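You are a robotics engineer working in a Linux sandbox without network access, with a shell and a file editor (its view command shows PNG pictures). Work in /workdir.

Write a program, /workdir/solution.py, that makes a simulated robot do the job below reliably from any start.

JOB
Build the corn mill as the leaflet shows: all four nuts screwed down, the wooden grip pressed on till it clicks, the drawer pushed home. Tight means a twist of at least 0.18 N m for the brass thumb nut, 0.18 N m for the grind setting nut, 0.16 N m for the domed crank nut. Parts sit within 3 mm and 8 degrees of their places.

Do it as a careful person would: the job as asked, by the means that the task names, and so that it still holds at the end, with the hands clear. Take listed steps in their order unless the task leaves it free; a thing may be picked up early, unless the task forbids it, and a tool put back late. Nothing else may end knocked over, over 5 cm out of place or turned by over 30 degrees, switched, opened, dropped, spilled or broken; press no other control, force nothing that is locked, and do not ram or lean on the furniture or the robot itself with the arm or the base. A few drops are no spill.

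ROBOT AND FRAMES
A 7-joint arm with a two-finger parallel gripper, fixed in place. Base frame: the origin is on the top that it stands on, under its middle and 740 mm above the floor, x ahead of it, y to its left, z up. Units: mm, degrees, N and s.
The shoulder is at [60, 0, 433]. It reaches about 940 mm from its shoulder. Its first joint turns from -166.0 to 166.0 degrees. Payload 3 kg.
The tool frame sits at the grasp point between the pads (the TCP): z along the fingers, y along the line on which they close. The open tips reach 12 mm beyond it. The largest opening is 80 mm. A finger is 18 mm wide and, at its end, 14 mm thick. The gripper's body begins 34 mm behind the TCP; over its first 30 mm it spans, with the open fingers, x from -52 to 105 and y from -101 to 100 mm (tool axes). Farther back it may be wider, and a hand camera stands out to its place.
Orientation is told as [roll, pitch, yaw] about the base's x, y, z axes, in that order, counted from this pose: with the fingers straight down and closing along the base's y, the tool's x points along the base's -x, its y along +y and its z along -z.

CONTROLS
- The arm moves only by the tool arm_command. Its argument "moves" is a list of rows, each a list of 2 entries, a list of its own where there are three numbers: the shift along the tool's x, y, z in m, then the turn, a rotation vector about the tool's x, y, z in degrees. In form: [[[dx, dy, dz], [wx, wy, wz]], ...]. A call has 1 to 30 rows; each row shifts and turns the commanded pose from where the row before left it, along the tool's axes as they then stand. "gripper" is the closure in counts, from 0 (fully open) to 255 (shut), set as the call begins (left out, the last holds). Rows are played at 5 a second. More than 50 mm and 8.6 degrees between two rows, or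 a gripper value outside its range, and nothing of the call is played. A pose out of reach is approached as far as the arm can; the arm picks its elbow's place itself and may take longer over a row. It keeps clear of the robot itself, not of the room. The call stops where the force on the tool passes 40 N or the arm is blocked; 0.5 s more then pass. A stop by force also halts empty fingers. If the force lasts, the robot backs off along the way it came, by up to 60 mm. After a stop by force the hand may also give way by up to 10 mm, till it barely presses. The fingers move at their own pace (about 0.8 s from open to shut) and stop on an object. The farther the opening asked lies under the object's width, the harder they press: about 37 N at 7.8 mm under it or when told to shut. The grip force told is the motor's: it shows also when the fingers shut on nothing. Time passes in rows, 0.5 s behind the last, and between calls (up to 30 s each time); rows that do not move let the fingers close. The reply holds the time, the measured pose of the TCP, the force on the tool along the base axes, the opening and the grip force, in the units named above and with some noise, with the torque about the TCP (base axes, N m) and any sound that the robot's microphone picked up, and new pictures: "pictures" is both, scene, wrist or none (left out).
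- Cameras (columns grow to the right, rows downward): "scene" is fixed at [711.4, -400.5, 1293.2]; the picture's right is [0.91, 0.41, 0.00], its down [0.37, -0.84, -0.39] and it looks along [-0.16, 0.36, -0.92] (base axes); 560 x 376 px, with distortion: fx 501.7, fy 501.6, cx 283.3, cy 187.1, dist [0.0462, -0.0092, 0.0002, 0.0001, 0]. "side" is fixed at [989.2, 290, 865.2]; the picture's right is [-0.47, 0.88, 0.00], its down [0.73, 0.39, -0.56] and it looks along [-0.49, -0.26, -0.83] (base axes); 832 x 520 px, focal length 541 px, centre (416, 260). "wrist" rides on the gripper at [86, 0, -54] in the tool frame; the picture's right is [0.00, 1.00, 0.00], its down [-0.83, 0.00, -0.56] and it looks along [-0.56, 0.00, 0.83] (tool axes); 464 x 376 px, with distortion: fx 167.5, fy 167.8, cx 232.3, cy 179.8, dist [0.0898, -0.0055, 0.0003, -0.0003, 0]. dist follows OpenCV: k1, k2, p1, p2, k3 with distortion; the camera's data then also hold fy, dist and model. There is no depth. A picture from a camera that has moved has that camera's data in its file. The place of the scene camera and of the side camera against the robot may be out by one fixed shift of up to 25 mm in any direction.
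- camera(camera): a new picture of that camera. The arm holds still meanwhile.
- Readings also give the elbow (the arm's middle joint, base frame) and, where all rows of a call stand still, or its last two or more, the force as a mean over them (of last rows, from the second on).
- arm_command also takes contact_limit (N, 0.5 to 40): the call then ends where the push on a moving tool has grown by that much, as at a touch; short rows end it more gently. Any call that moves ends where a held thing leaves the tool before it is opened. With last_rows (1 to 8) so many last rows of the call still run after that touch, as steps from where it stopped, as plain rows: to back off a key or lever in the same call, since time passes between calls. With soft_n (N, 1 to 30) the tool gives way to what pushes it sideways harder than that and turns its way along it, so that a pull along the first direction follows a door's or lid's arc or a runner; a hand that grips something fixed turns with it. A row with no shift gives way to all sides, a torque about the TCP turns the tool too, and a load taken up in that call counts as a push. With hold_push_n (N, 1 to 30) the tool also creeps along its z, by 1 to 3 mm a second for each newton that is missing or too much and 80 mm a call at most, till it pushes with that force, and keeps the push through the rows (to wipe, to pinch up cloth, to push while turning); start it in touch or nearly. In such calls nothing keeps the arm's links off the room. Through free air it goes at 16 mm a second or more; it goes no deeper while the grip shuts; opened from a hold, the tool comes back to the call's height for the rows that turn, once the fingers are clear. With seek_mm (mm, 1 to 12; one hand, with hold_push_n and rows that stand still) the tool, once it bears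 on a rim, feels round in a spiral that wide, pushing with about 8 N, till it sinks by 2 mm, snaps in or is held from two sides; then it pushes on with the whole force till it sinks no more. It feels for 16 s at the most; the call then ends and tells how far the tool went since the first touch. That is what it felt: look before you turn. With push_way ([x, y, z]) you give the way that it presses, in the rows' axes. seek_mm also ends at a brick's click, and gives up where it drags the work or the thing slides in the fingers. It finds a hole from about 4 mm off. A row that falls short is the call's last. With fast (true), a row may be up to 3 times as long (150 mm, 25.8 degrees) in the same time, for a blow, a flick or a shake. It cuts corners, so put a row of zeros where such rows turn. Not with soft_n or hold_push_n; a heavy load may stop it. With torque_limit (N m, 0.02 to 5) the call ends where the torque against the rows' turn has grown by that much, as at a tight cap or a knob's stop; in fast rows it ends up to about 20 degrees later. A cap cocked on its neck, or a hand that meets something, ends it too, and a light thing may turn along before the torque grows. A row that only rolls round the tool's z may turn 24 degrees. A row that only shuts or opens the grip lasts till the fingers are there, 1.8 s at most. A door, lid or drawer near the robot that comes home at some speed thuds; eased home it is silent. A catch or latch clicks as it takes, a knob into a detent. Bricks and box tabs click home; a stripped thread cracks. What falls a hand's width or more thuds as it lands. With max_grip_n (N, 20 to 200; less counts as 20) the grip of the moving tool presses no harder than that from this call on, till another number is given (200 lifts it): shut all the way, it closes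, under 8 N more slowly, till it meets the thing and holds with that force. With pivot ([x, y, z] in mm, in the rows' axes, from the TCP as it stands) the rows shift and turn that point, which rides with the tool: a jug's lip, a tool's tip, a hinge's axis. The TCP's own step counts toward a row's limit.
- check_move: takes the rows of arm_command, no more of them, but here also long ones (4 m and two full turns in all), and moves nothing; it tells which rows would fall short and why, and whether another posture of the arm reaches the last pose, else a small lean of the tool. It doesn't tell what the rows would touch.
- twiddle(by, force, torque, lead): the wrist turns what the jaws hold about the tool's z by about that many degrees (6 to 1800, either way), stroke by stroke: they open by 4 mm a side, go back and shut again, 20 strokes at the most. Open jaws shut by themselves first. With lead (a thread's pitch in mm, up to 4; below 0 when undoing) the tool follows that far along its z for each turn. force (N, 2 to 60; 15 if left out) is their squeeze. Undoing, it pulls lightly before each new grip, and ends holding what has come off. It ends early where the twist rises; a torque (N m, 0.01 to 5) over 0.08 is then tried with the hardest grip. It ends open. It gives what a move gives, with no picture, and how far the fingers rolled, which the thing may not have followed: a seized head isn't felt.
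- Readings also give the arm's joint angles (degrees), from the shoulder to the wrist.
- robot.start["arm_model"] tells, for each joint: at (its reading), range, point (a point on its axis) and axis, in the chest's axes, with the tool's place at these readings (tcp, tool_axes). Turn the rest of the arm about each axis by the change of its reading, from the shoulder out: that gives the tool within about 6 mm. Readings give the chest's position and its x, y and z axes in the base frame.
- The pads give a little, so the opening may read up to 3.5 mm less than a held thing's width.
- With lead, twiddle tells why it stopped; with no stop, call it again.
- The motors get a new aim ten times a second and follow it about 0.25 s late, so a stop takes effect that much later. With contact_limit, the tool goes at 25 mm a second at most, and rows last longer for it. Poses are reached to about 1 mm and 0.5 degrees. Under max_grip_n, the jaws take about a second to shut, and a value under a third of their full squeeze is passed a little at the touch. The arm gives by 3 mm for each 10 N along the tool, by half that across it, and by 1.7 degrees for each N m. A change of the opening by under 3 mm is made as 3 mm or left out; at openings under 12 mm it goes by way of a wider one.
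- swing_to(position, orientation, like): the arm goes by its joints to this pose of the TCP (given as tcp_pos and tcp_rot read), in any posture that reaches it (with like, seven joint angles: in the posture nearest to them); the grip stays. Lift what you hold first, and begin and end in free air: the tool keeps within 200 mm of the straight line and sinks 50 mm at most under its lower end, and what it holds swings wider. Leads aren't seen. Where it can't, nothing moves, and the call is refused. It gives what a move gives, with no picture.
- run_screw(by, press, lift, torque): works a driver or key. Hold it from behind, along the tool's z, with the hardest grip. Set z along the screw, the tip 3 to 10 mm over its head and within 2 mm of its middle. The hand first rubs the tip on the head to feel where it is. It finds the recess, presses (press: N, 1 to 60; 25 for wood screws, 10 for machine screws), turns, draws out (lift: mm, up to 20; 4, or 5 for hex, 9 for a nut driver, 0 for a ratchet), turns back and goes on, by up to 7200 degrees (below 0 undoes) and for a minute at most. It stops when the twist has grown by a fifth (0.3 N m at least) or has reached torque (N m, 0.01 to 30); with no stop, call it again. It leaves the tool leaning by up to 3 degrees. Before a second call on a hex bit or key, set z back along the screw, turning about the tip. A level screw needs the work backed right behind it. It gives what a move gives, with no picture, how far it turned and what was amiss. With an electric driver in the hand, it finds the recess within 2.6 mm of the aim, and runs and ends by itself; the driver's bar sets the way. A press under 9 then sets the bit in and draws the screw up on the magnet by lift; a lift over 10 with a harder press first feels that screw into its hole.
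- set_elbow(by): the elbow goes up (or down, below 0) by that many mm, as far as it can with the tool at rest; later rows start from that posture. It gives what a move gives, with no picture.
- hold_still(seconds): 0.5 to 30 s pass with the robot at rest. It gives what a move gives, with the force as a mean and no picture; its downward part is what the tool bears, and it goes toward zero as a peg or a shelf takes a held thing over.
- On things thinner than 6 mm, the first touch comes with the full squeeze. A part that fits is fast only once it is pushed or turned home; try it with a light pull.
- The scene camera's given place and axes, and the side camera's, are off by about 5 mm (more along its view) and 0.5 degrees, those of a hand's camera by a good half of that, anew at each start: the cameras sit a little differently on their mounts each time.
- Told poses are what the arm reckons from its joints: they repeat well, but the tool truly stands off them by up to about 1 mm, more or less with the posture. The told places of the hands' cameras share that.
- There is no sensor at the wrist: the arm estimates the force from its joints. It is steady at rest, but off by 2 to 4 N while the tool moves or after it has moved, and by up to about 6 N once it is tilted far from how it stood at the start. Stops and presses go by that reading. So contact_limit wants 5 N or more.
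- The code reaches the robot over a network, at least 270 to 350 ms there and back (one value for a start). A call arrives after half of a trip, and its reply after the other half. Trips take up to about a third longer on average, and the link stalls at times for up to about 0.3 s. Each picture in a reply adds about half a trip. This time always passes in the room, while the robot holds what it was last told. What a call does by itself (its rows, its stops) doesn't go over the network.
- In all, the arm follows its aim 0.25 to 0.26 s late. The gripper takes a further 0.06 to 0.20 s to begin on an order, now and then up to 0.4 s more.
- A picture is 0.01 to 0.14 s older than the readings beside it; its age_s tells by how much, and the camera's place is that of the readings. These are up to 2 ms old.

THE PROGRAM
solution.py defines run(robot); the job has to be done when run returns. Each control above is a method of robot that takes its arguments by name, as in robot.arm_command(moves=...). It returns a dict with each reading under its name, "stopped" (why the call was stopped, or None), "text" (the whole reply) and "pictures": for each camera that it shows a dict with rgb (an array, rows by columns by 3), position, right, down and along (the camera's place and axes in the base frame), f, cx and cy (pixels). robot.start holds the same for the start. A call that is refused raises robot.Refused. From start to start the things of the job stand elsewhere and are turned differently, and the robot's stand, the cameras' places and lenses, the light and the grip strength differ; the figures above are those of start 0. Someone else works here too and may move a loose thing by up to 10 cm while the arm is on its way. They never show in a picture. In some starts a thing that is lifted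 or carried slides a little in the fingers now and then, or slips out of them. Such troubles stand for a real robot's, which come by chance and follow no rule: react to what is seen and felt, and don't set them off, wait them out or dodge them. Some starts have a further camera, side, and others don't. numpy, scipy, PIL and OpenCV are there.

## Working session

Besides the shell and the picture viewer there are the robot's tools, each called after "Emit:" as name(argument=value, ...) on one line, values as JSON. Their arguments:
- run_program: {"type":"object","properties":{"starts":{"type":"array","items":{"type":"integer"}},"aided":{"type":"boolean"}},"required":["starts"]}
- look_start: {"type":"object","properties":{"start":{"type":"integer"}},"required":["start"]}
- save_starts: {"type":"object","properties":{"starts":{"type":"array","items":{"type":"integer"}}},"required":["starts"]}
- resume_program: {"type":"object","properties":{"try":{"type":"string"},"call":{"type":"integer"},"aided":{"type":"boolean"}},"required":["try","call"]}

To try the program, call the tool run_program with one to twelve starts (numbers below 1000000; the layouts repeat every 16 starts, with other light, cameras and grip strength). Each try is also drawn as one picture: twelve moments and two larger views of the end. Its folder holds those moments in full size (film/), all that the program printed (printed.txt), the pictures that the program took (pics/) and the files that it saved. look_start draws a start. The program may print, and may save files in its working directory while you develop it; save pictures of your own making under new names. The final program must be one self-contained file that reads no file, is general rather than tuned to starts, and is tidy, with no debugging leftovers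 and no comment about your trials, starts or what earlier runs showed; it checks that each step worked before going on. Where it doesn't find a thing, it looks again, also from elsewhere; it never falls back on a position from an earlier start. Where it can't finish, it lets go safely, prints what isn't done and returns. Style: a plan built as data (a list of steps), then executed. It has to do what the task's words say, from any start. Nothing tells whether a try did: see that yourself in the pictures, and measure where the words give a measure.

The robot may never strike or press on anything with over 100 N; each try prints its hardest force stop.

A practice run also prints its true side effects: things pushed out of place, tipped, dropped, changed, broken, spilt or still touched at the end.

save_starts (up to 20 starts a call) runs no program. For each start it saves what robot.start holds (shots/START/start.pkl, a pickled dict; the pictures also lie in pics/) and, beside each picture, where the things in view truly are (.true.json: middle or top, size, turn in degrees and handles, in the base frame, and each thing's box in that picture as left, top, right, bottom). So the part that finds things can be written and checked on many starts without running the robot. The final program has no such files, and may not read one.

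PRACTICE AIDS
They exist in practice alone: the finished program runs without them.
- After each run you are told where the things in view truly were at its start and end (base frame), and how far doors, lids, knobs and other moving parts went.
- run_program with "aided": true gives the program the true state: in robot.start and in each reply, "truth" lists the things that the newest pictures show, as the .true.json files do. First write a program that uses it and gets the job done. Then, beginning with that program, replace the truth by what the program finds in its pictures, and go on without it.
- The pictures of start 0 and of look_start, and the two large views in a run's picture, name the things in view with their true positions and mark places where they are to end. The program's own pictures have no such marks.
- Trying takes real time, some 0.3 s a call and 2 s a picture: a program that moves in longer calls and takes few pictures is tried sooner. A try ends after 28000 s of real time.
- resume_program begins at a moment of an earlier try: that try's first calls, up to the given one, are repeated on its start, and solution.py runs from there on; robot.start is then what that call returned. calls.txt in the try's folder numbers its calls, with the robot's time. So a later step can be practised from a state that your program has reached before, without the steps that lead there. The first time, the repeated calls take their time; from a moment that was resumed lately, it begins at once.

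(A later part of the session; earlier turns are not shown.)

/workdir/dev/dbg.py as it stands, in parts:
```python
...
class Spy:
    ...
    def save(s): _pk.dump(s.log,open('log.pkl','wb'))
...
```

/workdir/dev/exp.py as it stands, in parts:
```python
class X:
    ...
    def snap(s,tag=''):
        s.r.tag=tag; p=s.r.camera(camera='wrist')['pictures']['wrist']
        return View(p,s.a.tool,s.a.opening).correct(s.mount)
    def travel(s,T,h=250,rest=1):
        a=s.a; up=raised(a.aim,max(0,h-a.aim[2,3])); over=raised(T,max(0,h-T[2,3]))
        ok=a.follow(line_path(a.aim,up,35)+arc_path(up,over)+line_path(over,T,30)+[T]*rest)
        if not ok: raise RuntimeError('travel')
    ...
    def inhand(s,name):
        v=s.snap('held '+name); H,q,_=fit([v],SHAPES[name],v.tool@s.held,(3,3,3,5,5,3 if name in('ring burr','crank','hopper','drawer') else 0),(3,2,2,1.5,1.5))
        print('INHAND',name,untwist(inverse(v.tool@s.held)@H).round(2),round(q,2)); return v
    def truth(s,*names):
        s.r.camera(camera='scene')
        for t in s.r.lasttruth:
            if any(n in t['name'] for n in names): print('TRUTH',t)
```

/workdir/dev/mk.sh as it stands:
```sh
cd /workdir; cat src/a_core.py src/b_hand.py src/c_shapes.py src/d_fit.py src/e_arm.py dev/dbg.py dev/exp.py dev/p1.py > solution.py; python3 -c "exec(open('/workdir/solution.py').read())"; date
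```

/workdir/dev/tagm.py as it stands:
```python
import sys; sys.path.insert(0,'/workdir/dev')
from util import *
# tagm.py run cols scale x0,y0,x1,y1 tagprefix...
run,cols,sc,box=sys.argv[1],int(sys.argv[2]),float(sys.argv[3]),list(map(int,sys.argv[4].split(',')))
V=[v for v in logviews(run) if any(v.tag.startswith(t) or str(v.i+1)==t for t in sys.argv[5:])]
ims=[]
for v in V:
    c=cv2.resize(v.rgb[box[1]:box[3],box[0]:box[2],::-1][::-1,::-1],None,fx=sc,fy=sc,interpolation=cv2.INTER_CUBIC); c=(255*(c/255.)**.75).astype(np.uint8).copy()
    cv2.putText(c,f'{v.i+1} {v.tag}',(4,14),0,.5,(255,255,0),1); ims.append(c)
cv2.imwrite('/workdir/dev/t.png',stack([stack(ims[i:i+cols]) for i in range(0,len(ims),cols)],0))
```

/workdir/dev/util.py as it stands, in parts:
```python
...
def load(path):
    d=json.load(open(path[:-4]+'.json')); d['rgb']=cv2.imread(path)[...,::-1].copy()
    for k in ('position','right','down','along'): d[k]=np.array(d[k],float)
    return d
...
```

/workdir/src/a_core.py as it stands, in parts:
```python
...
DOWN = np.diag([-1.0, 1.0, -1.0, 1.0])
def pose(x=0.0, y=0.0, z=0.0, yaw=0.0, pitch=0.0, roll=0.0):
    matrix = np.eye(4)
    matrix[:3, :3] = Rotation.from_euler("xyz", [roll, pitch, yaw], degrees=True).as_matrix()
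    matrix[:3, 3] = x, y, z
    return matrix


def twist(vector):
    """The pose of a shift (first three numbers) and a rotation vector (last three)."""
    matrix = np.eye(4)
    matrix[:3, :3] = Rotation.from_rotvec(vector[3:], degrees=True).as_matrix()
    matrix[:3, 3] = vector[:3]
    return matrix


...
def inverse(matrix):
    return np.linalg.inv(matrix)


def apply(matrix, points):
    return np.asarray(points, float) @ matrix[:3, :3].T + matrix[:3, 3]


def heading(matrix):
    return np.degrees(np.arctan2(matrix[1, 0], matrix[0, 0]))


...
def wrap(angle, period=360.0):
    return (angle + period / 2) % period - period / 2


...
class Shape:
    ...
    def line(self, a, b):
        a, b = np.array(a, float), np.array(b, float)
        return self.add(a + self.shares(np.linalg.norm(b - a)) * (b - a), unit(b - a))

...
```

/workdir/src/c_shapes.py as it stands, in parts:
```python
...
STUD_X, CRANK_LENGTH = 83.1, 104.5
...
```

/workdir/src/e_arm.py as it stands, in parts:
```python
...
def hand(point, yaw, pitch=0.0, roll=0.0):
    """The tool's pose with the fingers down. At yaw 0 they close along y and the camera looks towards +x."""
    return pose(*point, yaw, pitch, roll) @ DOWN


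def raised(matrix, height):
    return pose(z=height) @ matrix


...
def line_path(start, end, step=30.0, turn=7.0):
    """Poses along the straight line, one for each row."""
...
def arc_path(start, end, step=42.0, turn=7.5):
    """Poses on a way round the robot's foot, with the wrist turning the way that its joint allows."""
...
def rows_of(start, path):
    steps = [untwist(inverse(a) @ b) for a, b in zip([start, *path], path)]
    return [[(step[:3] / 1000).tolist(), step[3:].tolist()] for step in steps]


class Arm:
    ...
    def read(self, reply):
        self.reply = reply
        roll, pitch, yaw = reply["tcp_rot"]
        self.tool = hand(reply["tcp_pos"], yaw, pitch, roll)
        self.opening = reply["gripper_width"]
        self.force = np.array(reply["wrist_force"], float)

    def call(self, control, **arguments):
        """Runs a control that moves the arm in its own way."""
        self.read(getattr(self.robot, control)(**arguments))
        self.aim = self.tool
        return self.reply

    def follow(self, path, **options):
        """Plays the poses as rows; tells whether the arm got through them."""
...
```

Emit:
resume_program(try="006_start4", call=93, aided=true)

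```text
start 4: the program ran to its end; ended at 297 s after 44 calls; force stops 0; side effects: none; picture: runs/007_start4/film.png
truly, at the start (base frame, mm): corn mill body middle [575.0, -122.0, 96.0], turned -175.0 degrees; meal drawer middle [895.0, -40.0, 31.0], turned 177.0 degrees; burr spring middle [389.0, -35.0, 16.0], turned 178.0 degrees; ring burr middle [772.0, -10.0, 20.0], turned 177.0 degrees; cone burr middle [386.0, -150.0, 35.0], turned 178.0 degrees; mill hopper middle [833.0, -169.0, 35.0], turned 177.0 degrees; mill crank middle [318.0, 32.0, 32.0], turned 178.0 degrees; brass thumb nut middle [319.0, -33.0, 16.0], turned 178.0 degrees; brass thumb nut middle [249.0, -31.0, 16.0], turned 178.0 degrees; grind setting nut middle [316.0, -138.0, 16.0], turned 178.0 degrees; domed crank nut middle [768.0, -80.0, 19.0], turned 177.0 degrees; wooden crank grip middle [246.0, -136.0, 27.0], turned 178.0 degrees; mill crank board middle [318.0, -68.0, 9.0], turned 178.0 degrees; corn mill leaflet middle [615.0, -380.0, 133.0], turned -179.0 degrees
truly, at the end (base frame, mm): corn mill body middle [576.0, -122.0, 96.0], turned -175.0 degrees; meal drawer middle [895.0, -40.0, 31.0], turned 177.0 degrees; burr spring middle [576.0, -127.0, 88.0], turned -170.0 degrees; ring burr middle [576.0, -127.0, 92.0], turned -174.0 degrees; cone burr middle [576.0, -127.0, 123.0], turned -175.0 degrees; mill hopper middle [577.0, -127.0, 125.0], turned -175.0 degrees; mill crank middle [318.0, 32.0, 32.0], turned 178.0 degrees; brass thumb nut middle [316.0, -33.0, 16.0], turned -2.0 degrees; brass thumb nut middle [249.0, -31.0, 16.0], turned 178.0 degrees; grind setting nut middle [316.0, -138.0, 16.0], turned 178.0 degrees; domed crank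 nut middle [768.0, -80.0, 19.0], turned 177.0 degrees; wooden crank grip middle [246.0, -136.0, 27.0], turned 178.0 degrees; mill crank board middle [318.0, -68.0, 9.0], turned 178.0 degrees; green hose plug middle [111.0, -174.0, 16.0], turned -78.0 degrees; green hose plug middle [73.0, -173.0, 16.0], turned -102.0 degrees; red hose plug middle [33.0, -171.0, 16.0], turned -83.0 degrees
] F[-0.5,-0.4,-0.1] M[-0.02,0.03,-0.1] w44.5 g0.0 j7 -72
#33 arm2  t229 p[317.7,-33.3,25.3] r[0.3,0.2,0.0] F[-0.4,-0.8,0.1] M[0.0,0.01,-0.11] w44.5 g0.1 j7 -72
#34 arm1 {'gripper': 255,'max_grip_n': 200} t231 p[317.7,-33.2,25.2] r[0.3,0.2,0.0] F[-0.4,-0.7,-0.1] M[0.0,0.02,-0.1] w25.2 g30.7 j7 -72
#35 arm2  t232 p[317.7,-33.2,25.2] r[0.3,0.2,0.0] F[-0.3,-0.8,0.1] M[0.0,0.02,-0.1] w25.2 g30.7 j7 -72
HELD thumb nut [-0.11, -0.23, 17.2] yaw -178.00 lean 0.36
#36 camera {'camera': 'wrist'}
INHAND thumb nut [-0.27  0.14 -0.1  -0.22 -0.48 -0.  ] 0.59
#37 twi0 {'by': 60} t239 p[317.7,-33.2,25.3] r[-0.4,0.2,-59.8] F[-0.8,-0.5,0.2] M[0.08,-0.15,-0.11] w39.4 g0.1 j7 -27
     > fingers rolled: 60.0
     > strokes: 1
#38 camera {'camera': 'scene'}
TRUTH {'name': 'brass thumb nut', 'centre': [319.0, -35.0, 16.0], 'size': [26.0, 26.0, 16.0], 'yaw': 118.0, 'tilt': 0, 'foot_top_z': [8.0, 24.0]}
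TRUTH {'name': 'brass thumb nut', 'centre': [249.0, -31.0, 16.0], 'size': [26.0, 26.0, 16.0], 'yaw': 178.0, 'tilt': 0, 'foot_top_z': [8.0, 24.0]}
#39 twi0 {'by': 120} t248 p[317.4,-32.8,25.3] r[-0.1,-0.1,-180.0] F[1.1,-0.1,1.3] M[-0.01,0.05,-0.08] w39.4 g0.1 j7 59
     > fingers rolled: 120.0
     > strokes: 2
#40 camera {'camera': 'scene'}
TRUTH {'name': 'brass thumb nut', 'centre': [316.0, -34.0, 16.0], 'size': [26.0, 26.0, 16.0], 'yaw': -2.0, 'tilt': 0, 'foot_top_z': [8.0, 24.0]}
TRUTH {'name': 'brass thumb nut', 'centre': [249.0, -31.0, 16.0], 'size': [26.0, 26.0, 16.0], 'yaw': 178.0, 'tilt': 0, 'foot_top_z': [8.0, 24.0]}
#41 twi0 {'by': 360} t276 p[317.9,-32.4,25.1] r[0.0,-0.3,-179.7] F[0.4,-0.3,-0.2] M[-0.02,0.04,-0.04] w39.4 g0.0 j7 57
     > fingers rolled: 360.0
     > strokes: 3
#42 camera {'camera': 'scene'}
TRUTH {'name': 'brass thumb nut', 'centre': [316.0, -33.0, 16.0], 'size': [26.0, 26.0, 16.0], 'yaw': -2.0, 'tilt': 0, 'foot_top_z': [8.0, 24.0]}
TRUTH {'name': 'brass thumb nut', 'centre': [249.0, -31.0, 16.0], 'size': [26.0, 26.0, 16.0], 'yaw': 178.0, 'tilt': 0, 'foot_top_z': [8.0, 24.0]}
#43 twi0 {'by': -360} t297 p[318.4,-32.6,24.6] r[0.3,0.6,0.0] F[-1.5,-1.2,-0.4] M[0.04,-0.2,-0.17] w39.4 g0.0 j7 -89
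     > fingers rolled: -360.0
     > strokes: 3
#44 camera {'camera': 'scene'}
TRUTH {'name': 'brass thumb nut', 'centre': [316.0, -33.0, 16.0], 'size': [26.0, 26.0, 16.0], 'yaw': -2.0, 'tilt': 0, 'foot_top_z': [8.0, 24.0]}
TRUTH {'name': 'brass thumb nut', 'centre': [249.0, -31.0, 16.0], 'size': [26.0, 26.0, 16.0], 'yaw': 178.0, 'tilt': 0, 'foot_top_z': [8.0, 24.0]}
```

```bash
cd /workdir && cut -c1-230 runs/007_start4/printed.txt | head -60; python3 dev/tagm.py 007_start4 4 1.0 0,0,464,376 hopper held low after
```

```text
#1 camera {'camera': 'scene'}
#2 arm13  t183 p[765.4,-164.8,114.8] r[0.4,-0.4,-2.8] F[-1.5,-0.5,1.0] M[0.03,-0.23,-0.02] w79.9 g0.0 j7 -27
#3 camera {'camera': 'wrist'}
LOC [832.38, -168.27, 13.57] yaw 176.74 lean 0.00 0.5626559257507324
#4 arm3 {'gripper': 111} t185 p[767.6,-164.5,52.5] r[0.4,-0.2,-3.3] F[-0.1,-0.4,2.1] M[0.02,-0.08,-0.05] w44.9 g0.1 j7 -26
#5 arm5 {'contact_limit': 10} t187 p[767.0,-164.4,30.6] r[0.2,0.4,-3.6] F[-0.4,-0.5,0.6] M[0.05,-0.07,-0.08] w44.9 g0.1 j7 -25
     > stopped in row 5: the force on the tool changed by as much as was asked; the commanded pose now lies on the row's line, as far along as the tool got
#6 arm2  t188 p[766.3,-164.8,29.0] r[0.0,1.3,-3.7] F[-5.9,0.2,11.1] M[-0.01,0.59,-0.07] w44.9 g0.0 j7 -24
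#7 arm2  t189 p[765.5,-164.6,27.5] r[0.0,2.2,-3.6] F[-10.8,0.1,20.2] M[0.1,1.31,-0.03] w44.9 g0.1 j7 -24
#8 arm2  t190 p[765.8,-164.6,26.3] r[0.0,2.8,-3.6] F[-15.9,0.4,27.6] M[0.14,1.69,-0.01] w44.9 g0.0 j7 -23
#9 arm2  t192 p[765.8,-164.6,25.4] r[0.0,3.4,-3.6] F[-18.6,0.7,33.0] M[0.2,2.06,-0.03] w44.9 g0.1 j7 -23
#10 arm1 {'gripper': 255,'max_grip_n': 200} t193 p[766.4,-164.8,25.1] r[0.0,3.6,-3.7] F[-12.3,-0.7,29.8] M[0.25,2.32,-0.12] w23.8 g30.7 j7 -23
#11 arm2  t194 p[766.7,-164.8,25.0] r[0.0,3.7,-3.7] F[-11.0,-0.9,29.2] M[0.24,2.26,-0.14] w23.8 g30.7 j7 -22
HELD hopper [-66.37, 0.77, 7.16] yaw 179.56 lean 3.70
#12 camera {'camera': 'wrist'}
INHAND hopper [-0.84  0.1   0.13 -0.86 -0.03 -0.59] 0.32
#13 arm7  t197 p[768.0,-163.4,38.9] r[0.5,0.3,-3.5] F[-1.0,0.0,-1.7] M[-0.05,0.11,-0.23] w23.8 g30.8 j7 -25
#14 camera {'camera': 'wrist'}
INHAND hopper [-1.6   0.7  -0.   -0.39  0.29 -0.82] 0.37
#15 camera {'camera': 'scene'}
TRUTH {'name': 'mill hopper', 'centre': [834.0, -168.0, 54.0], 'size': [192.0, 92.0, 42.0], 'yaw': 176.0, 'tilt': 4, 'foot_top_z': [25.0, 82.0]}
TRUTH {'name': 'mill hopper board', 'centre': [837.0, -99.0, 7.0], 'size': [250.0, 270.0, 14.0], 'yaw': 177.0, 'tilt': 0, 'foot_top_z': [0.0, 14.0]}
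#16 arm16  t202 p[509.9,-133.6,210.4] r[0.0,3.3,4.7] F[0.1,0.2,-2.0] M[0.06,0.18,0.05] w23.8 g30.4 j7 -34
#17 camera {'camera': 'wrist'}
INHAND hopper [-0.35  0.22 -0.75 -0.59 -0.72 -0.58] 0.42
#18 arm9 {'contact_limit': 8} t207 p[509.4,-132.9,140.1] r[0.0,3.3,4.7] F[-1.7,-0.5,-1.4] M[0.07,-0.08,-0.17] w23.8 g31.1 j7 -43
#19 arm2  t208 p[510.2,-132.7,141.6] r[0.0,3.3,4.7] F[-2.6,-1.0,-1.8] M[0.08,-0.06,-0.19] w23.8 g31.1 j7 -43
#20 camera {'camera': 'wrist'}
INHAND hopper [ 1.08  0.98  0.46 -0.35 -0.97 -0.88] 0.54
#21 camera {'camera': 'scene'}
TRUTH {'name': 'mill hopper', 'centre': [577.0, -128.0, 153.0], 'size': [192.0, 92.0, 42.0], 'yaw': -176.0, 'tilt': 1, 'foot_top_z': [130.0, 176.0]}
TRUTH {'name': 'mill hopper board', 'centre': [837.0, -99.0, 7.0], 'size': [250.0, 270.0, 14.0], 'yaw': 177.0, 'tilt': 0, 'foot_top_z': [0.0, 14.0]}
#22 arm22 {'contact_limit': 6} t214 p[510.1,-132.9,115.6] r[0.0,3.2,4.8] F[-1.2,-0.5,-1.7] M[-0.03,0.03,-0.02] w23.8 g30.8 j7 -45
     > stopped in row 21: the force on the tool changed by as much as was asked; the commanded pose now lies on the row's line, as far along as the tool got
#23 camera {'camera': 'wrist'}
#24 camera {'camera': 'scene'}
TRUTH {'name': 'mill hopper', 'centre': [577.0, -127.0, 126.0], 'size': [192.0, 92.0, 42.0], 'yaw': -175.0, 'tilt': 1, 'foot_top_z': [104.0, 148.0]}
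TRUTH {'name': 'mill hopper board', 'centre': [837.0, -99.0, 7.0], 'size': [250.0, 270.0, 14.0], 'yaw': 177.0, 'tilt': 0, 'foot_top_z': [0.0, 14.0]}
#25 arm1 {'gripper': 128} t216 p[511.2,-132.8,115.5] r[0.0,3.3,4.8] F[-0.7,-0.8,0.2] M[0.05,-0.06,-0.08] w39.8 g0.0 j7 -45
#26 arm5 {'gripper': 0} t218 p[510.8,-133.0,216.0] r[-0.1,3.2,4.8] F[0.5,-0.4,0.1] M[0.06,0.08,-0.09] w79.6 g0.0 j7 -32
#27 camera {'camera': 'wrist'}
#28 camera {'camera': 'scene'}
TRUTH {'name': 'mill hopper', 'centre': [577.0, -127.0, 125.0], 'size': [192.0, 92.0, 42.0], 'yaw': -175.0, 'tilt': 0, 'foot_top_z': [104.0, 146.0]}
TRUTH {'name': 'mill hopper board', 'centre': [837.0, -99.0, 7.0], 'size': [250.0, 270.0, 14.0], 'yaw': 177.0, 'tilt': 0, 'foot_top_z': [0.0, 14.0]}
#29 arm15  t224 p[319.0,-33.3,95.7] r[0.3,0.2,0.0] F[-1.6,-0.7,2.6] M[-0.06,-0.1,0.02] w79.6 g0.1 j7 -68
#30 camera {'camera': 'wrist'}
LOC thumb nut [317.75, -33.34, 8.0] yaw 178.00 lean 0.00 0.6749274134635925
#31 arm2 {'gripper': 111} t226 p[318.2,-33.7,55.3] r[0.3,0.3,0.0] F[-0.5,-0.3,1.1] M[0.05,-0.04,-0.12] w44.5 g0.1 j7 -70
#32 arm5 {'contact_limit': 10} t228 p[318.3,-33.6,25.9] r[0.3,0.2,0.0] F[-0.5,-0.4,-0.1] M[-0.02,0.03,-0.1] w44.5 g0.0 j7 -72
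#33 arm2  t229 p[317.7,-33.3,25.3] r[0.3,0.2,0.0] F[-0.4,-0.8,0.1] M[0.0,0.01,-0.11] w44.5 g0.1 j7 -72
#34 arm1 {'gripper': 255,'max_grip_n': 200} t231 p[317.7,-33.2,25.2] r[0.3,0.2,0.0] F[-0.4,-0.7,-0.1] M[0.0,0.02,-0.1] w25.2 g30.7 j7 -72
#35 arm2  t232 p[317.7,-33.2,25.2] r[0.3,0.2,0.0] F[-0.3,-0.8,0.1] M[0.0,0.02,-0.1] w25.2 g30.7 j7 -72
HELD thumb nut [-0.11, -0.23, 17.2] yaw -178.00 lean 0.36
#36 camera {'camera': 'wrist'}
INHAND thumb nut [-0.27  0.14 -0.1  -0.22 -0.48 -0.  ] 0.59
#37 twi0 {'by': 60} t239 p[317.7,-33.2,25.3] r[-0.4,0.2,-59.8] F[-0.8,-0.5,0.2] M[0.08,-0.15,-0.11] w39.4 g0.1 j7 -27
     > fingers rolled: 60.0
     > strokes: 1
#38 camera {'camera': 'scene'}
TRUTH {'name': 'brass thumb nut', 'centre': [319.0, -35.0, 16.0], 'size': [26.0, 26.0, 16.0], 'yaw': 118.0, 'tilt': 0, 'foot_top_z': [8.0, 24.0]}
```

View /workdir/dev/t.png

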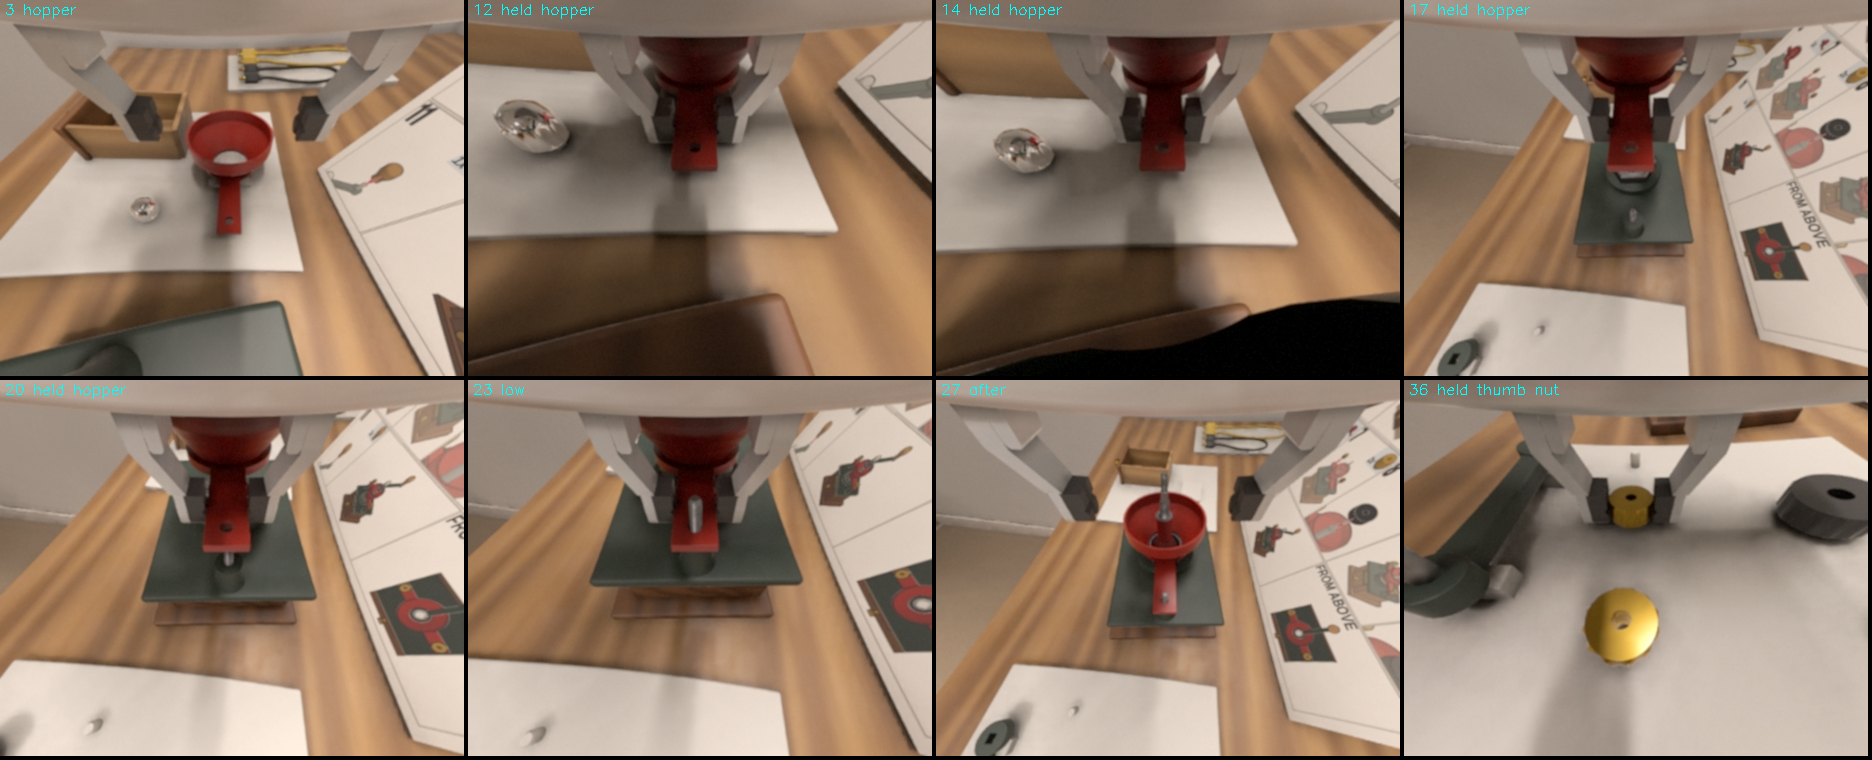

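```bash
cd /workdir && tail -15 runs/007_start4/calls.txt | cut -c1-200; ls -la --time-style=full-iso runs/007_start4 | head; python3 - <<'E'
import json,numpy as np,glob
exec(open('src/a_core.py').read())
for s in range(16):
    T={}
    for f in glob.glob(f'shots/{s}/pics/*.true.json'):
        for t in json.load(open(f))['things']: T.setdefault(t['name'],t)
    b=T['corn mill body']; B=pose(*b['centre'][:2],0,b['yaw'])@pose(0,5)
    o=f"{s:2d} B {B[:2,3].round()} {b['yaw']:.0f} "
    for n in ('mill hopper','meal drawer','ring burr','domed crank nut','cone burr','burr spring','corn mill leaflet'):
        if n in T:
            t=T[n]; P=inverse(B)@pose(*t['centre'][:2],0,t['yaw']); o+=f"| {n.split()[-2][:2]}{n.split()[-1][:3]} {P[0,3]:.0f},{P[1,3]:.0f},{heading(P):.0f} "
    print(o)
E
```

```text
123 224.6 s camera
124 226.0 s arm_command
125 228.2 s arm_command
126 229.4 s arm_command
127 230.8 s arm_command
128 232.1 s arm_command
129 232.4 s camera
130 238.9 s twiddle
131 239.2 s camera
132 247.8 s twiddle
133 248.1 s camera
134 276.4 s twiddle
135 276.8 s camera
136 296.7 s twiddle
137 297.0 s camera
total 11716
drwxr-xr-x 4 agent agent     4096 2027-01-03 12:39:19.406138435 +0000 .
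drwxr-xr-x 8 agent agent     4096 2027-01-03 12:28:22.622107037 +0000 ..
-rw-r--r-- 1 agent agent     2925 1970-01-01 00:00:00.000000000 +0000 calls.txt
drwxr-xr-x 2 agent agent     4096 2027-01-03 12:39:19.394138435 +0000 film
-rw-r--r-- 1 agent agent  1399552 1970-01-01 00:00:00.000000000 +0000 film.png
-rw-r--r-- 1 agent agent 10536520 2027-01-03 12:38:48.386136952 +0000 log.pkl
drwxr-xr-x 2 agent agent     4096 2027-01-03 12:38:48.376582517 +0000 pics
-rw-r--r-- 1 agent agent     6982 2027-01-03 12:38:48.382136952 +0000 printed.txt
-rw-r--r-- 1 agent agent    25520 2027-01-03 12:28:22.627887780 +0000 solution.py
 0 B [529. -91.] -165 | mihop -248,72,-12 | medra -329,-45,-12 | ribur -211,-94,-12 | crnut -197,-26,-12 | cobur 190,-19,-11 | buspr 169,-131,-11 
 1 B [604. -94.] -169 | mihop -251,69,-11 | medra -331,-50,-11 | ribur -212,-95,-11 | crnut -199,-26,-11 | cobur 186,-19,-10 | buspr 167,-131,-10 | milea 78,210,-9 
 2 B [ 220. -492.] 138 | mihop -276,17,3 | medra -324,-118,3 | ribur -198,-135,3 | crnut -201,-64,3 | cobur 177,-28,-5 | buspr 167,-143,-5 | milea -11,209,-5 
 3 B [ 207. -478.] 132 | mihop -278,-16,-13 | medra -361,-132,-13 | ribur -244,-183,-13 | crnut -229,-115,-13 | cobur 161,-18,2 | buspr 165,-133,2 | milea -65,199,3 
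 4 B [ 575. -127.] -175 | mihop -253,64,-8 | medra -326,-59,-8 | ribur -206,-99,-8 | crnut -196,-30,-8 | cobur 191,6,-7 | buspr 178,-108,-7 | milea -17,256,-4 
 5 B [ 574. -130.] -177 | mihop -285,6,0 | medra -340,-125,0 | ribur -215,-149,0 | crnut -215,-79,0 | cobur 162,-6,-3 | buspr 156,-121,-3 | milea 37,217,-3 
 6 B [ 585. -117.] -174 | mihop -256,28,-6 | medra -323,-98,-6 | ribur -201,-133,-6 | crnut -195,-63,-6 | cobur 188,-5,-6 | buspr 176,-119,-6 
 7 B [ 589. -151.] -178 | mihop -265,4,-6 | medra -333,-120,-6 | ribur -211,-157,-6 | crnut -204,-87,-6 | cobur 179,-17,-3 | buspr 173,-131,-3 | milea -34,226,0 
 8 B [579. -96.] -179 | mihop -260,13,3 | medra -308,-122,3 | ribur -182,-139,3 | crnut -186,-70,3 | cobur 176,23,3 | buspr 181,-92,3 | milea 21,247,1 
 9 B [ 583. -121.] -171 | mihop -254,77,-13 | medra -338,-40,-13 | ribur -221,-90,-13 | crnut -205,-22,-13 | cobur 173,-11,-10 | buspr 154,-125,-10 | milea 64,235,-15 
10 B [ 262. -455.] 119 | mihop -262,-65,13 | medra -286,-205,13 | ribur -159,-201,13 | crnut -175,-132,13 | cobur 169,68,16 | buspr 201,-42,16 | milea -137,226,18 
11 B [ 596. -131.] 177 | mihop -251,-7,3 | medra -299,-142,3 | ribur -173,-157,3 | crnut -177,-87,3 | cobur 193,28,3 | buspr 199,-87,3 
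12 B [ 259. -524.] 147 | mihop -246,89,-16 | medra -335,-22,-16 | ribur -221,-79,-16 | crnut -202,-12,-16 | cobur 184,-25,-15 | buspr 153,-136,-15 | milea 21,239,-20 
13 B [ 577. -122.] -164 | mihop -248,63,-12 | medra -329,-55,-12 | ribur -211,-103,-12 | crnut -197,-35,-12 | cobur 181,-23,-12 | buspr 157,-135,-12 
14 B [ 555. -109.] 180 | mihop -273,3,0 | medra -328,-129,0 | ribur -203,-152,0 | crnut -203,-82,0 | cobur 171,33,5 | buspr 181,-82,5 | milea -4,225,4 
15 B [ 574. -213.] -175 | mihop -258,31,-8 | medra -331,-91,-8 | ribur -210,-132,-8 | crnut -200,-63,-8 | cobur 184,-45,-9 | buspr 166,-159,-9 
```

```bash
cd /workdir && for r in 003_start5 004_start5 005_start0 006_start4 007_start4; do echo $r $(stat -c %y runs/$r/solution.py | cut -c12-19) $(stat -c %y runs/$r/printed.txt | cut -c12-19) $(tail -1 runs/$r/calls.txt) pics $(ls runs/$r/pics/*.png | wc -l); done; ls -la --time-style=full-iso runs/007_start4/pics | head -40; ls -la --time-style=full-iso runs/006_start4/pics/*.png | head -30
```

```text
003_start5 11:43:48 11:46:13 85 117.7 s arm_command pics 30
004_start5 11:49:16 11:54:10 105 176.3 s camera pics 43
005_start0 12:07:00 12:07:54 49 20.0 s check_move pics 3
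006_start4 12:11:28 12:17:19 95 179.7 s camera pics 25
007_start4 12:28:22 12:38:48 137 297.0 s camera pics 18
total 4360
drwxr-xr-x 2 agent agent   4096 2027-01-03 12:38:48.376582517 +0000 .
drwxr-xr-x 4 agent agent   4096 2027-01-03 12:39:19.406138435 +0000 ..
-rw-r--r-- 1 agent agent    274 1970-01-01 00:00:00.000000000 +0000 118_scene.json
-rw-r--r-- 1 agent agent 283528 1970-01-01 00:00:00.000000000 +0000 118_scene.png
-rw-r--r-- 1 agent agent    276 1970-01-01 00:00:00.000000000 +0000 120_wrist.json
-rw-r--r-- 1 agent agent 204304 1970-01-01 00:00:00.000000000 +0000 120_wrist.png
-rw-r--r-- 1 agent agent    276 1970-01-01 00:00:00.000000000 +0000 130_wrist.json
-rw-r--r-- 1 agent agent 185094 1970-01-01 00:00:00.000000000 +0000 130_wrist.png
-rw-r--r-- 1 agent agent    275 1970-01-01 00:00:00.000000000 +0000 132_wrist.json
-rw-r--r-- 1 agent agent 183454 1970-01-01 00:00:00.000000000 +0000 132_wrist.png
-rw-r--r-- 1 agent agent    274 1970-01-01 00:00:00.000000000 +0000 133_scene.json
-rw-r--r-- 1 agent agent 283494 1970-01-01 00:00:00.000000000 +0000 133_scene.png
-rw-r--r-- 1 agent agent    274 1970-01-01 00:00:00.000000000 +0000 135_wrist.json
-rw-r--r-- 1 agent agent 205445 1970-01-01 00:00:00.000000000 +0000 135_wrist.png
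-rw-r--r-- 1 agent agent    275 1970-01-01 00:00:00.000000000 +0000 138_wrist.json
-rw-r--r-- 1 agent agent 202763 1970-01-01 00:00:00.000000000 +0000 138_wrist.png
-rw-r--r-- 1 agent agent    273 1970-01-01 00:00:00.000000000 +0000 139_scene.json
-rw-r--r-- 1 agent agent 284713 1970-01-01 00:00:00.000000000 +0000 139_scene.png
-rw-r--r-- 1 agent agent    275 1970-01-01 00:00:00.000000000 +0000 141_wrist.json
-rw-r--r-- 1 agent agent 196684 1970-01-01 00:00:00.000000000 +0000 141_wrist.png
-rw-r--r-- 1 agent agent    274 1970-01-01 00:00:00.000000000 +0000 142_scene.json
-rw-r--r-- 1 agent agent 284821 1970-01-01 00:00:00.000000000 +0000 142_scene.png
-rw-r--r-- 1 agent agent    276 1970-01-01 00:00:00.000000000 +0000 145_wrist.json
-rw-r--r-- 1 agent agent 210315 1970-01-01 00:00:00.000000000 +0000 145_wrist.png
-rw-r--r-- 1 agent agent    274 1970-01-01 00:00:00.000000000 +0000 146_scene.json
-rw-r--r-- 1 agent agent 284806 1970-01-01 00:00:00.000000000 +0000 146_scene.png
-rw-r--r-- 1 agent agent    270 1970-01-01 00:00:00.000000000 +0000 148_wrist.json
-rw-r--r-- 1 agent agent 197191 1970-01-01 00:00:00.000000000 +0000 148_wrist.png
-rw-r--r-- 1 agent agent    271 1970-01-01 00:00:00.000000000 +0000 155_wrist.json
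-rw-r--r-- 1 agent agent 183258 1970-01-01 00:00:00.000000000 +0000 155_wrist.png
-rw-r--r-- 1 agent agent    274 1970-01-01 00:00:00.000000000 +0000 157_scene.json
-rw-r--r-- 1 agent agent 291144 1970-01-01 00:00:00.000000000 +0000 157_scene.png
-rw-r--r-- 1 agent agent    274 1970-01-01 00:00:00.000000000 +0000 159_scene.json
-rw-r--r-- 1 agent agent 283272 1970-01-01 00:00:00.000000000 +0000 159_scene.png
-rw-r--r-- 1 agent agent    274 1970-01-01 00:00:00.000000000 +0000 162_scene.json
-rw-r--r-- 1 agent agent 283253 1970-01-01 00:00:00.000000000 +0000 162_scene.png
-rw-r--r-- 1 agent agent    274 1970-01-01 00:00:00.000000000 +0000 165_scene.json
-rw-r--r-- 1 agent agent 289770 1970-01-01 00:00:00.000000000 +0000 165_scene.png
-rw-r--r-- 1 agent agent 287304 1970-01-01 00:00:00.000000000 +0000 runs/006_start4/pics/000_scene.png
-rw-r--r-- 1 agent agent 603531 1970-01-01 00:00:00.000000000 +0000 runs/006_start4/pics/000_side.png
-rw-r--r-- 1 agent agent 207262 1970-01-01 00:00:00.000000000 +0000 runs/006_start4/pics/000_wrist.png
-rw-r--r-- 1 agent agent 224212 1970-01-01 00:00:00.000000000 +0000 runs/006_start4/pics/003_wrist.png
-rw-r--r-- 1 agent agent 215768 1970-01-01 00:00:00.000000000 +0000 runs/006_start4/pics/005_wrist.png
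-rw-r--r-- 1 agent agent 207560 1970-01-01 00:00:00.000000000 +0000 runs/006_start4/pics/008_wrist.png
-rw-r--r-- 1 agent agent 214113 1970-01-01 00:00:00.000000000 +0000 runs/006_start4/pics/010_wrist.png
-rw-r--r-- 1 agent agent 199548 1970-01-01 00:00:00.000000000 +0000 runs/006_start4/pics/045_wrist.png
-rw-r--r-- 1 agent agent 184714 1970-01-01 00:00:00.000000000 +0000 runs/006_start4/pics/053_wrist.png
-rw-r--r-- 1 agent agent 208000 1970-01-01 00:00:00.000000000 +0000 runs/006_start4/pics/058_wrist.png
-rw-r--r-- 1 agent agent 202480 1970-01-01 00:00:00.000000000 +0000 runs/006_start4/pics/062_wrist.png
-rw-r--r-- 1 agent agent 210347 1970-01-01 00:00:00.000000000 +0000 runs/006_start4/pics/066_wrist.png
-rw-r--r-- 1 agent agent 286072 1970-01-01 00:00:00.000000000 +0000 runs/006_start4/pics/067_scene.png
-rw-r--r-- 1 agent agent 193082 1970-01-01 00:00:00.000000000 +0000 runs/006_start4/pics/069_wrist.png
-rw-r--r-- 1 agent agent 179018 1970-01-01 00:00:00.000000000 +0000 runs/006_start4/pics/076_wrist.png
-rw-r--r-- 1 agent agent 209970 1970-01-01 00:00:00.000000000 +0000 runs/006_start4/pics/083_wrist.png
-rw-r--r-- 1 agent agent 205266 1970-01-01 00:00:00.000000000 +0000 runs/006_start4/pics/087_wrist.png
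-rw-r--r-- 1 agent agent 212432 1970-01-01 00:00:00.000000000 +0000 runs/006_start4/pics/090_wrist.png
-rw-r--r-- 1 agent agent 284505 1970-01-01 00:00:00.000000000 +0000 runs/006_start4/pics/091_scene.png
-rw-r--r-- 1 agent agent 201304 1970-01-01 00:00:00.000000000 +0000 runs/006_start4/pics/093_wrist.png
-rw-r--r-- 1 agent agent 189177 1970-01-01 00:00:00.000000000 +0000 runs/006_start4/pics/102_wrist.png
-rw-r--r-- 1 agent agent 209841 1970-01-01 00:00:00.000000000 +0000 runs/006_start4/pics/109_wrist.png
-rw-r--r-- 1 agent agent 204221 1970-01-01 00:00:00.000000000 +0000 runs/006_start4/pics/113_wrist.png
-rw-r--r-- 1 agent agent 208412 1970-01-01 00:00:00.000000000 +0000 runs/006_start4/pics/116_wrist.png
-rw-r--r-- 1 agent agent 283547 1970-01-01 00:00:00.000000000 +0000 runs/006_start4/pics/117_scene.png
```

```bash
cd /workdir && cat > dev/p1.py <<'E'
def roll(a,deg,lead=0,first=0,**o):
    n=int(np.ceil(abs(deg)/23.9)); path=[a.aim]*first+[a.aim@twist(np.array([0,0,lead*deg/360*k/n,0,0,deg*k/n])) for k in range(1,n+1)]
    return a.follow(path,**o)
def run(robot):
    x=X(robot,[-3.148,-2.001,-1.387,-0.238,0.216,0.244],[576.2,-127.12,-174.82]); a=x.a
    try:
        B=x.body; by=heading(B)+180
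        x.held=inverse(a.tool)@pose(317.75,-33.34,8); x.held[1,3]=0
        S=apply(B,[STUD_X,0,0]); 
        T=hand(S+[0,0,125+17+6],by+50); x.travel(T,220,rest=2); x.inhand('thumb nut')
        for y0 in (100,140,180,220,240,260):
            print(y0,x.r.check_move(moves=rows_of(a.aim,[raised(a.aim,100)]+arc_path(raised(a.aim,100),hand(apply(B,[-STUD_X,0,250]),by+100),200,30)+line_path(hand(apply(B,[-STUD_X,0,250]),by+100),hand(apply(B,[-STUD_X,0,130]),by+y0),200,30)))['text'][:200])
        a.line(raised(a.aim,-25),1.0,contact_limit=5); x.snap('touch')
        for k in range(5):
            roll(a,100,first=1,gripper=255,hold_push_n=4,torque_limit=0.12)
            z=a.tool[2,3]
            a.follow([a.aim]+[hand(S+[0,0,z],by-50+20*i) for i in range(1,6)],gripper=150)
        x.snap('after'); x.truth('thumb')
    finally: x.r.save()
E
sh dev/mk.sh
```

```text
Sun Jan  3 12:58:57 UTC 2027
```

Emit:
resume_program(try="007_start4", call=128, aided=true)

```text
start 4: the program crashed; ended at 255 s after 16 calls; force stops 0; side effects: mill nut0 is still touched; picture: runs/008_start4/film.png
truly, at the start (base frame, mm): corn mill body middle [575.0, -122.0, 96.0], turned -175.0 degrees; meal drawer middle [895.0, -40.0, 31.0], turned 177.0 degrees; burr spring middle [389.0, -35.0, 16.0], turned 178.0 degrees; ring burr middle [772.0, -10.0, 20.0], turned 177.0 degrees; cone burr middle [386.0, -150.0, 35.0], turned 178.0 degrees; mill hopper middle [833.0, -169.0, 35.0], turned 177.0 degrees; mill crank middle [318.0, 32.0, 32.0], turned 178.0 degrees; brass thumb nut middle [319.0, -33.0, 16.0], turned 178.0 degrees; brass thumb nut middle [249.0, -31.0, 16.0], turned 178.0 degrees; grind setting nut middle [316.0, -138.0, 16.0], turned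 178.0 degrees; domed crank nut middle [768.0, -80.0, 19.0], turned 177.0 degrees; wooden crank grip middle [246.0, -136.0, 27.0], turned 178.0 degrees; mill crank board middle [318.0, -68.0, 9.0], turned 178.0 degrees; corn mill leaflet middle [615.0, -380.0, 133.0], turned -179.0 degrees
truly, at the end (base frame, mm): corn mill body middle [576.0, -122.0, 96.0], turned -175.0 degrees; meal drawer middle [895.0, -40.0, 31.0], turned 177.0 degrees; ring burr middle [576.0, -127.0, 92.0], turned -174.0 degrees; cone burr middle [576.0, -127.0, 123.0], turned -175.0 degrees; mill hopper middle [577.0, -127.0, 125.0], turned -175.0 degrees; mill crank middle [318.0, 32.0, 32.0], turned 178.0 degrees; brass thumb nut middle [493.0, -135.0, 123.0], turned 29.0 degrees; brass thumb nut middle [249.0, -31.0, 16.0], turned 178.0 degrees; grind setting nut middle [316.0, -138.0, 16.0], turned 178.0 degrees; domed crank nut middle [768.0, -80.0, 19.0], turned 177.0 degrees; wooden crank grip middle [246.0, -136.0, 27.0], turned 178.0 degrees; mill crank board middle [318.0, -68.0, 9.0], turned 178.0 degrees; corn mill leaflet middle [615.0, -380.0, 133.0], turned -179.0 degrees; mill hopper board middle [837.0, -99.0, 7.0], turned 177.0 degrees; green hose plug middle [111.0, -174.0, 16.0], turned -78.0 degrees; green hose plug middle [73.0, -173.0, 16.0], turned -102.0 degrees
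ve 
     > would fall short: row 9 (row 9: joint 7 at its end (1 is at the shoulder); short by 19.0 mm and 26.0 degrees; another posture of the arm reaches the last pose)
260 would fall short: row 9 (row 9: joint 7 at its end (1 is at the shoulder); short by 19.0 mm and 26.0 degrees; another posture of the arm reaches the last pose)
#9 arm25 {'contact_limit': 5} t242 p[493.8,-133.3,143.0] r[0.1,0.2,55.2] F[0.4,1.1,2.7] M[-0.04,-0.02,0.0] w25.2 g30.8 j7 -124
     > stopped in row 8: the force on the tool changed by as much as was asked; the commanded pose now lies on the row's line, as far along as the tool got
#10 camera {'camera': 'wrist'}
#11 arm6 {'gripper': 255,'hold_push_n': 4,'torque_limit': 0.12} t244 p[493.9,-133.8,142.2] r[-0.2,0.1,-44.7] F[-2.4,2.0,3.3] M[-0.16,0.0,-0.06] w25.2 g31.4 j7 -24
#12 arm6 {'gripper': 150} t246 p[493.3,-134.8,141.9] r[-0.1,-0.1,55.6] F[-0.1,0.8,0.5] M[-0.11,0.02,-0.04] w33.3 g0.1 j7 -125
#13 arm6 {'gripper': 255,'hold_push_n': 4,'torque_limit': 0.12} t250 p[493.7,-135.1,141.5] r[-0.2,-0.3,-44.8] F[0.8,-3.3,1.5] M[0.02,-0.05,-0.01] w24.1 g30.9 j7 -24
#14 arm6 {'gripper': 150} t252 p[493.0,-134.4,141.2] r[0.0,-0.4,55.4] F[-0.3,-0.1,2.2] M[0.08,-0.15,-0.18] w33.3 g0.0 j7 -125
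#15 arm6 {'gripper': 255,'hold_push_n': 4,'torque_limit': 0.12} t254 p[493.0,-135.1,141.4] r[0.0,-0.4,46.5] F[-2.4,-0.7,0.1] M[-0.06,-0.04,-0.1] w24.5 g31.0 j7 -116
     > stopped in row 3: the torque grew by the amount asked; the commanded pose is now the measured one
Traceback (most recent call last):
  File "solution.py", line 529, in run
    a.follow([a.aim]+[hand(S+[0,0,z],by-50+20*i) for i in range(1,6)],gripper=150)
    ~~~~~~~~^^^^^^^^^^^^^^^^^^^^^^^^^^^^^^^^^^^^^^^^^^^^^^^^^^^^^^^^^^^^^^^^^^^^^^
  File "solution.py", line 430, in follow
    self.read(self.robot.arm_command(moves=rows_of(self.aim, piece), **options))
              ~~~~~~~~~~~~~~~~~~~~~~^^^^^^^^^^^^^^^^^^^^^^^^^^^^^^^^^^^^^^^^^^^
  File "solution.py", line 464, in f
    rep=getattr(s.r,name)(**k); s.n+=1; s.note(rep)
Refused: row 2 steps farther than a row can; nothing moved
```

```bash
cd /workdir; cut -c1-260 runs/008_start4/printed.txt | head -24; tail -18 runs/008_start4/calls.txt; python3 dev/tagm.py 008_start4 2 3.0 132,130,332,330 held touch
```

```text
#1 arm19  t237 p[493.8,-133.4,148.6] r[0.0,0.2,55.2] F[-0.4,0.1,0.7] M[-0.05,-0.07,-0.14] w25.2 g30.8 j7 -124
#2 camera {'camera': 'wrist'}
INHAND thumb nut [ 0.14 -0.37  0.06 -0.28  0.6   0.  ] 0.59
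#3 check_move 
     > every row is in reach
100 every row is in reach
#4 check_move 
     > every row is in reach
140 every row is in reach
#5 check_move 
     > every row is in reach
180 every row is in reach
#6 check_move 
     > every row is in reach
220 every row is in reach
#7 check_move 
     > would fall short: row 8 (row 8: joint 7 at its end (1 is at the shoulder); short by 5.0 mm and 6.0 degrees; another posture of the arm reaches the last pose)
240 would fall short: row 8 (row 8: joint 7 at its end (1 is at the shoulder); short by 5.0 mm and 6.0 degrees; another posture of the arm reaches the last pose)
#8 check_move 
     > would fall short: row 9 (row 9: joint 7 at its end (1 is at the shoulder); short by 19.0 mm and 26.0 degrees; another posture of the arm reaches the last pose)
260 would fall short: row 9 (row 9: joint 7 at its end (1 is at the shoulder); short by 19.0 mm and 26.0 degrees; another posture of the arm reaches the last pose)
#9 arm25 {'contact_limit': 5} t242 p[493.8,-133.3,143.0] r[0.1,0.2,55.2] F[0.4,1.1,2.7] M[-0.04,-0.02,0.0] w25.2 g30.8 j7 -124
     > stopped in row 8: the force on the tool changed by as much as was asked; the commanded pose now lies on the row's line, as far along as the tool got
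#10 camera {'camera': 'wrist'}
126 229.4 s arm_command
127 230.8 s arm_command
128 232.1 s arm_command
129 236.7 s arm_command
130 237.0 s camera
131 237.5 s check_move
132 237.8 s check_move
133 238.1 s check_move
134 238.5 s check_move
135 238.8 s check_move
136 239.1 s check_move
137 241.5 s arm_command
138 241.8 s camera
139 244.2 s arm_command
140 246.4 s arm_command
141 249.8 s arm_command
142 252.1 s arm_command
143 254.1 s arm_command
```

View /workdir/dev/t.png

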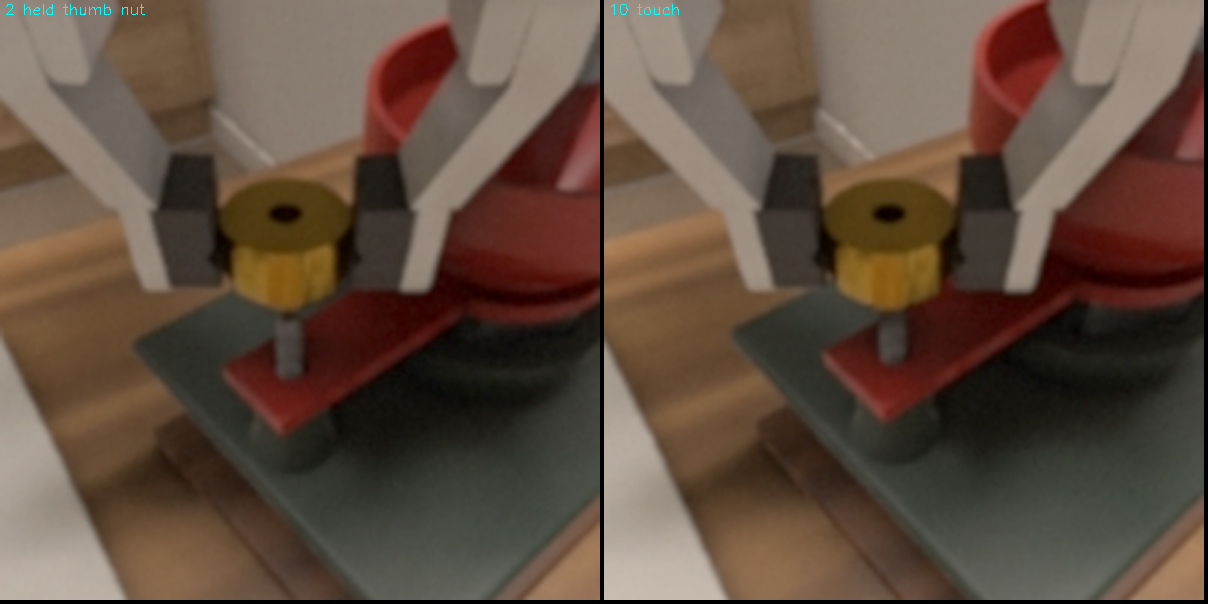

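```bash
cd /workdir && cat > dev/p1.py <<'E'
def roll(a,deg,lead=0,first=0,**o):
    n=int(np.ceil(abs(deg)/23.9)); path=[a.aim]*first+[a.aim@twist(np.array([0,0,lead*deg/360*k/n,0,0,deg*k/n])) for k in range(1,n+1)]
    return a.follow(path,**o)
def run(robot):
    x=X(robot,[-3.148,-2.001,-1.387,-0.238,0.216,0.244],[576.2,-127.12,-174.82]); a=x.a
    try:
        B=x.body; by=heading(B)+180
        x.held=inverse(a.tool)@pose(317.75,-33.34,8); x.held[1,3]=0
        S=apply(B,[STUD_X,0,0]); 
        T=hand(S+[0,0,125+17+6],by+45); x.travel(T,220,rest=1)
        a.line(raised(a.aim,-25),2.0,contact_limit=5)
        a.follow([a.aim]*3,hold_push_n=6,seek_mm=3); x.snap('touch'); x.truth('thumb')
        a.line(raised(a.aim,-25),2.0,contact_limit=5)
        for k in range(24):
            r=a.call('twiddle',by=90,lead=1.5,torque=0.22)
            if k==0: print(r.keys())
            if k%4==3: x.truth('thumb')
            if r['stopped'] or 'tight' in r['text']: break
            roll(a,wrap(heading(a.tool@DOWN)-(by+45)))
        x.snap('after'); x.truth('thumb')
    finally: x.r.save()
E
sh dev/mk.sh
```

```text
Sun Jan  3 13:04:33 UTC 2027
```

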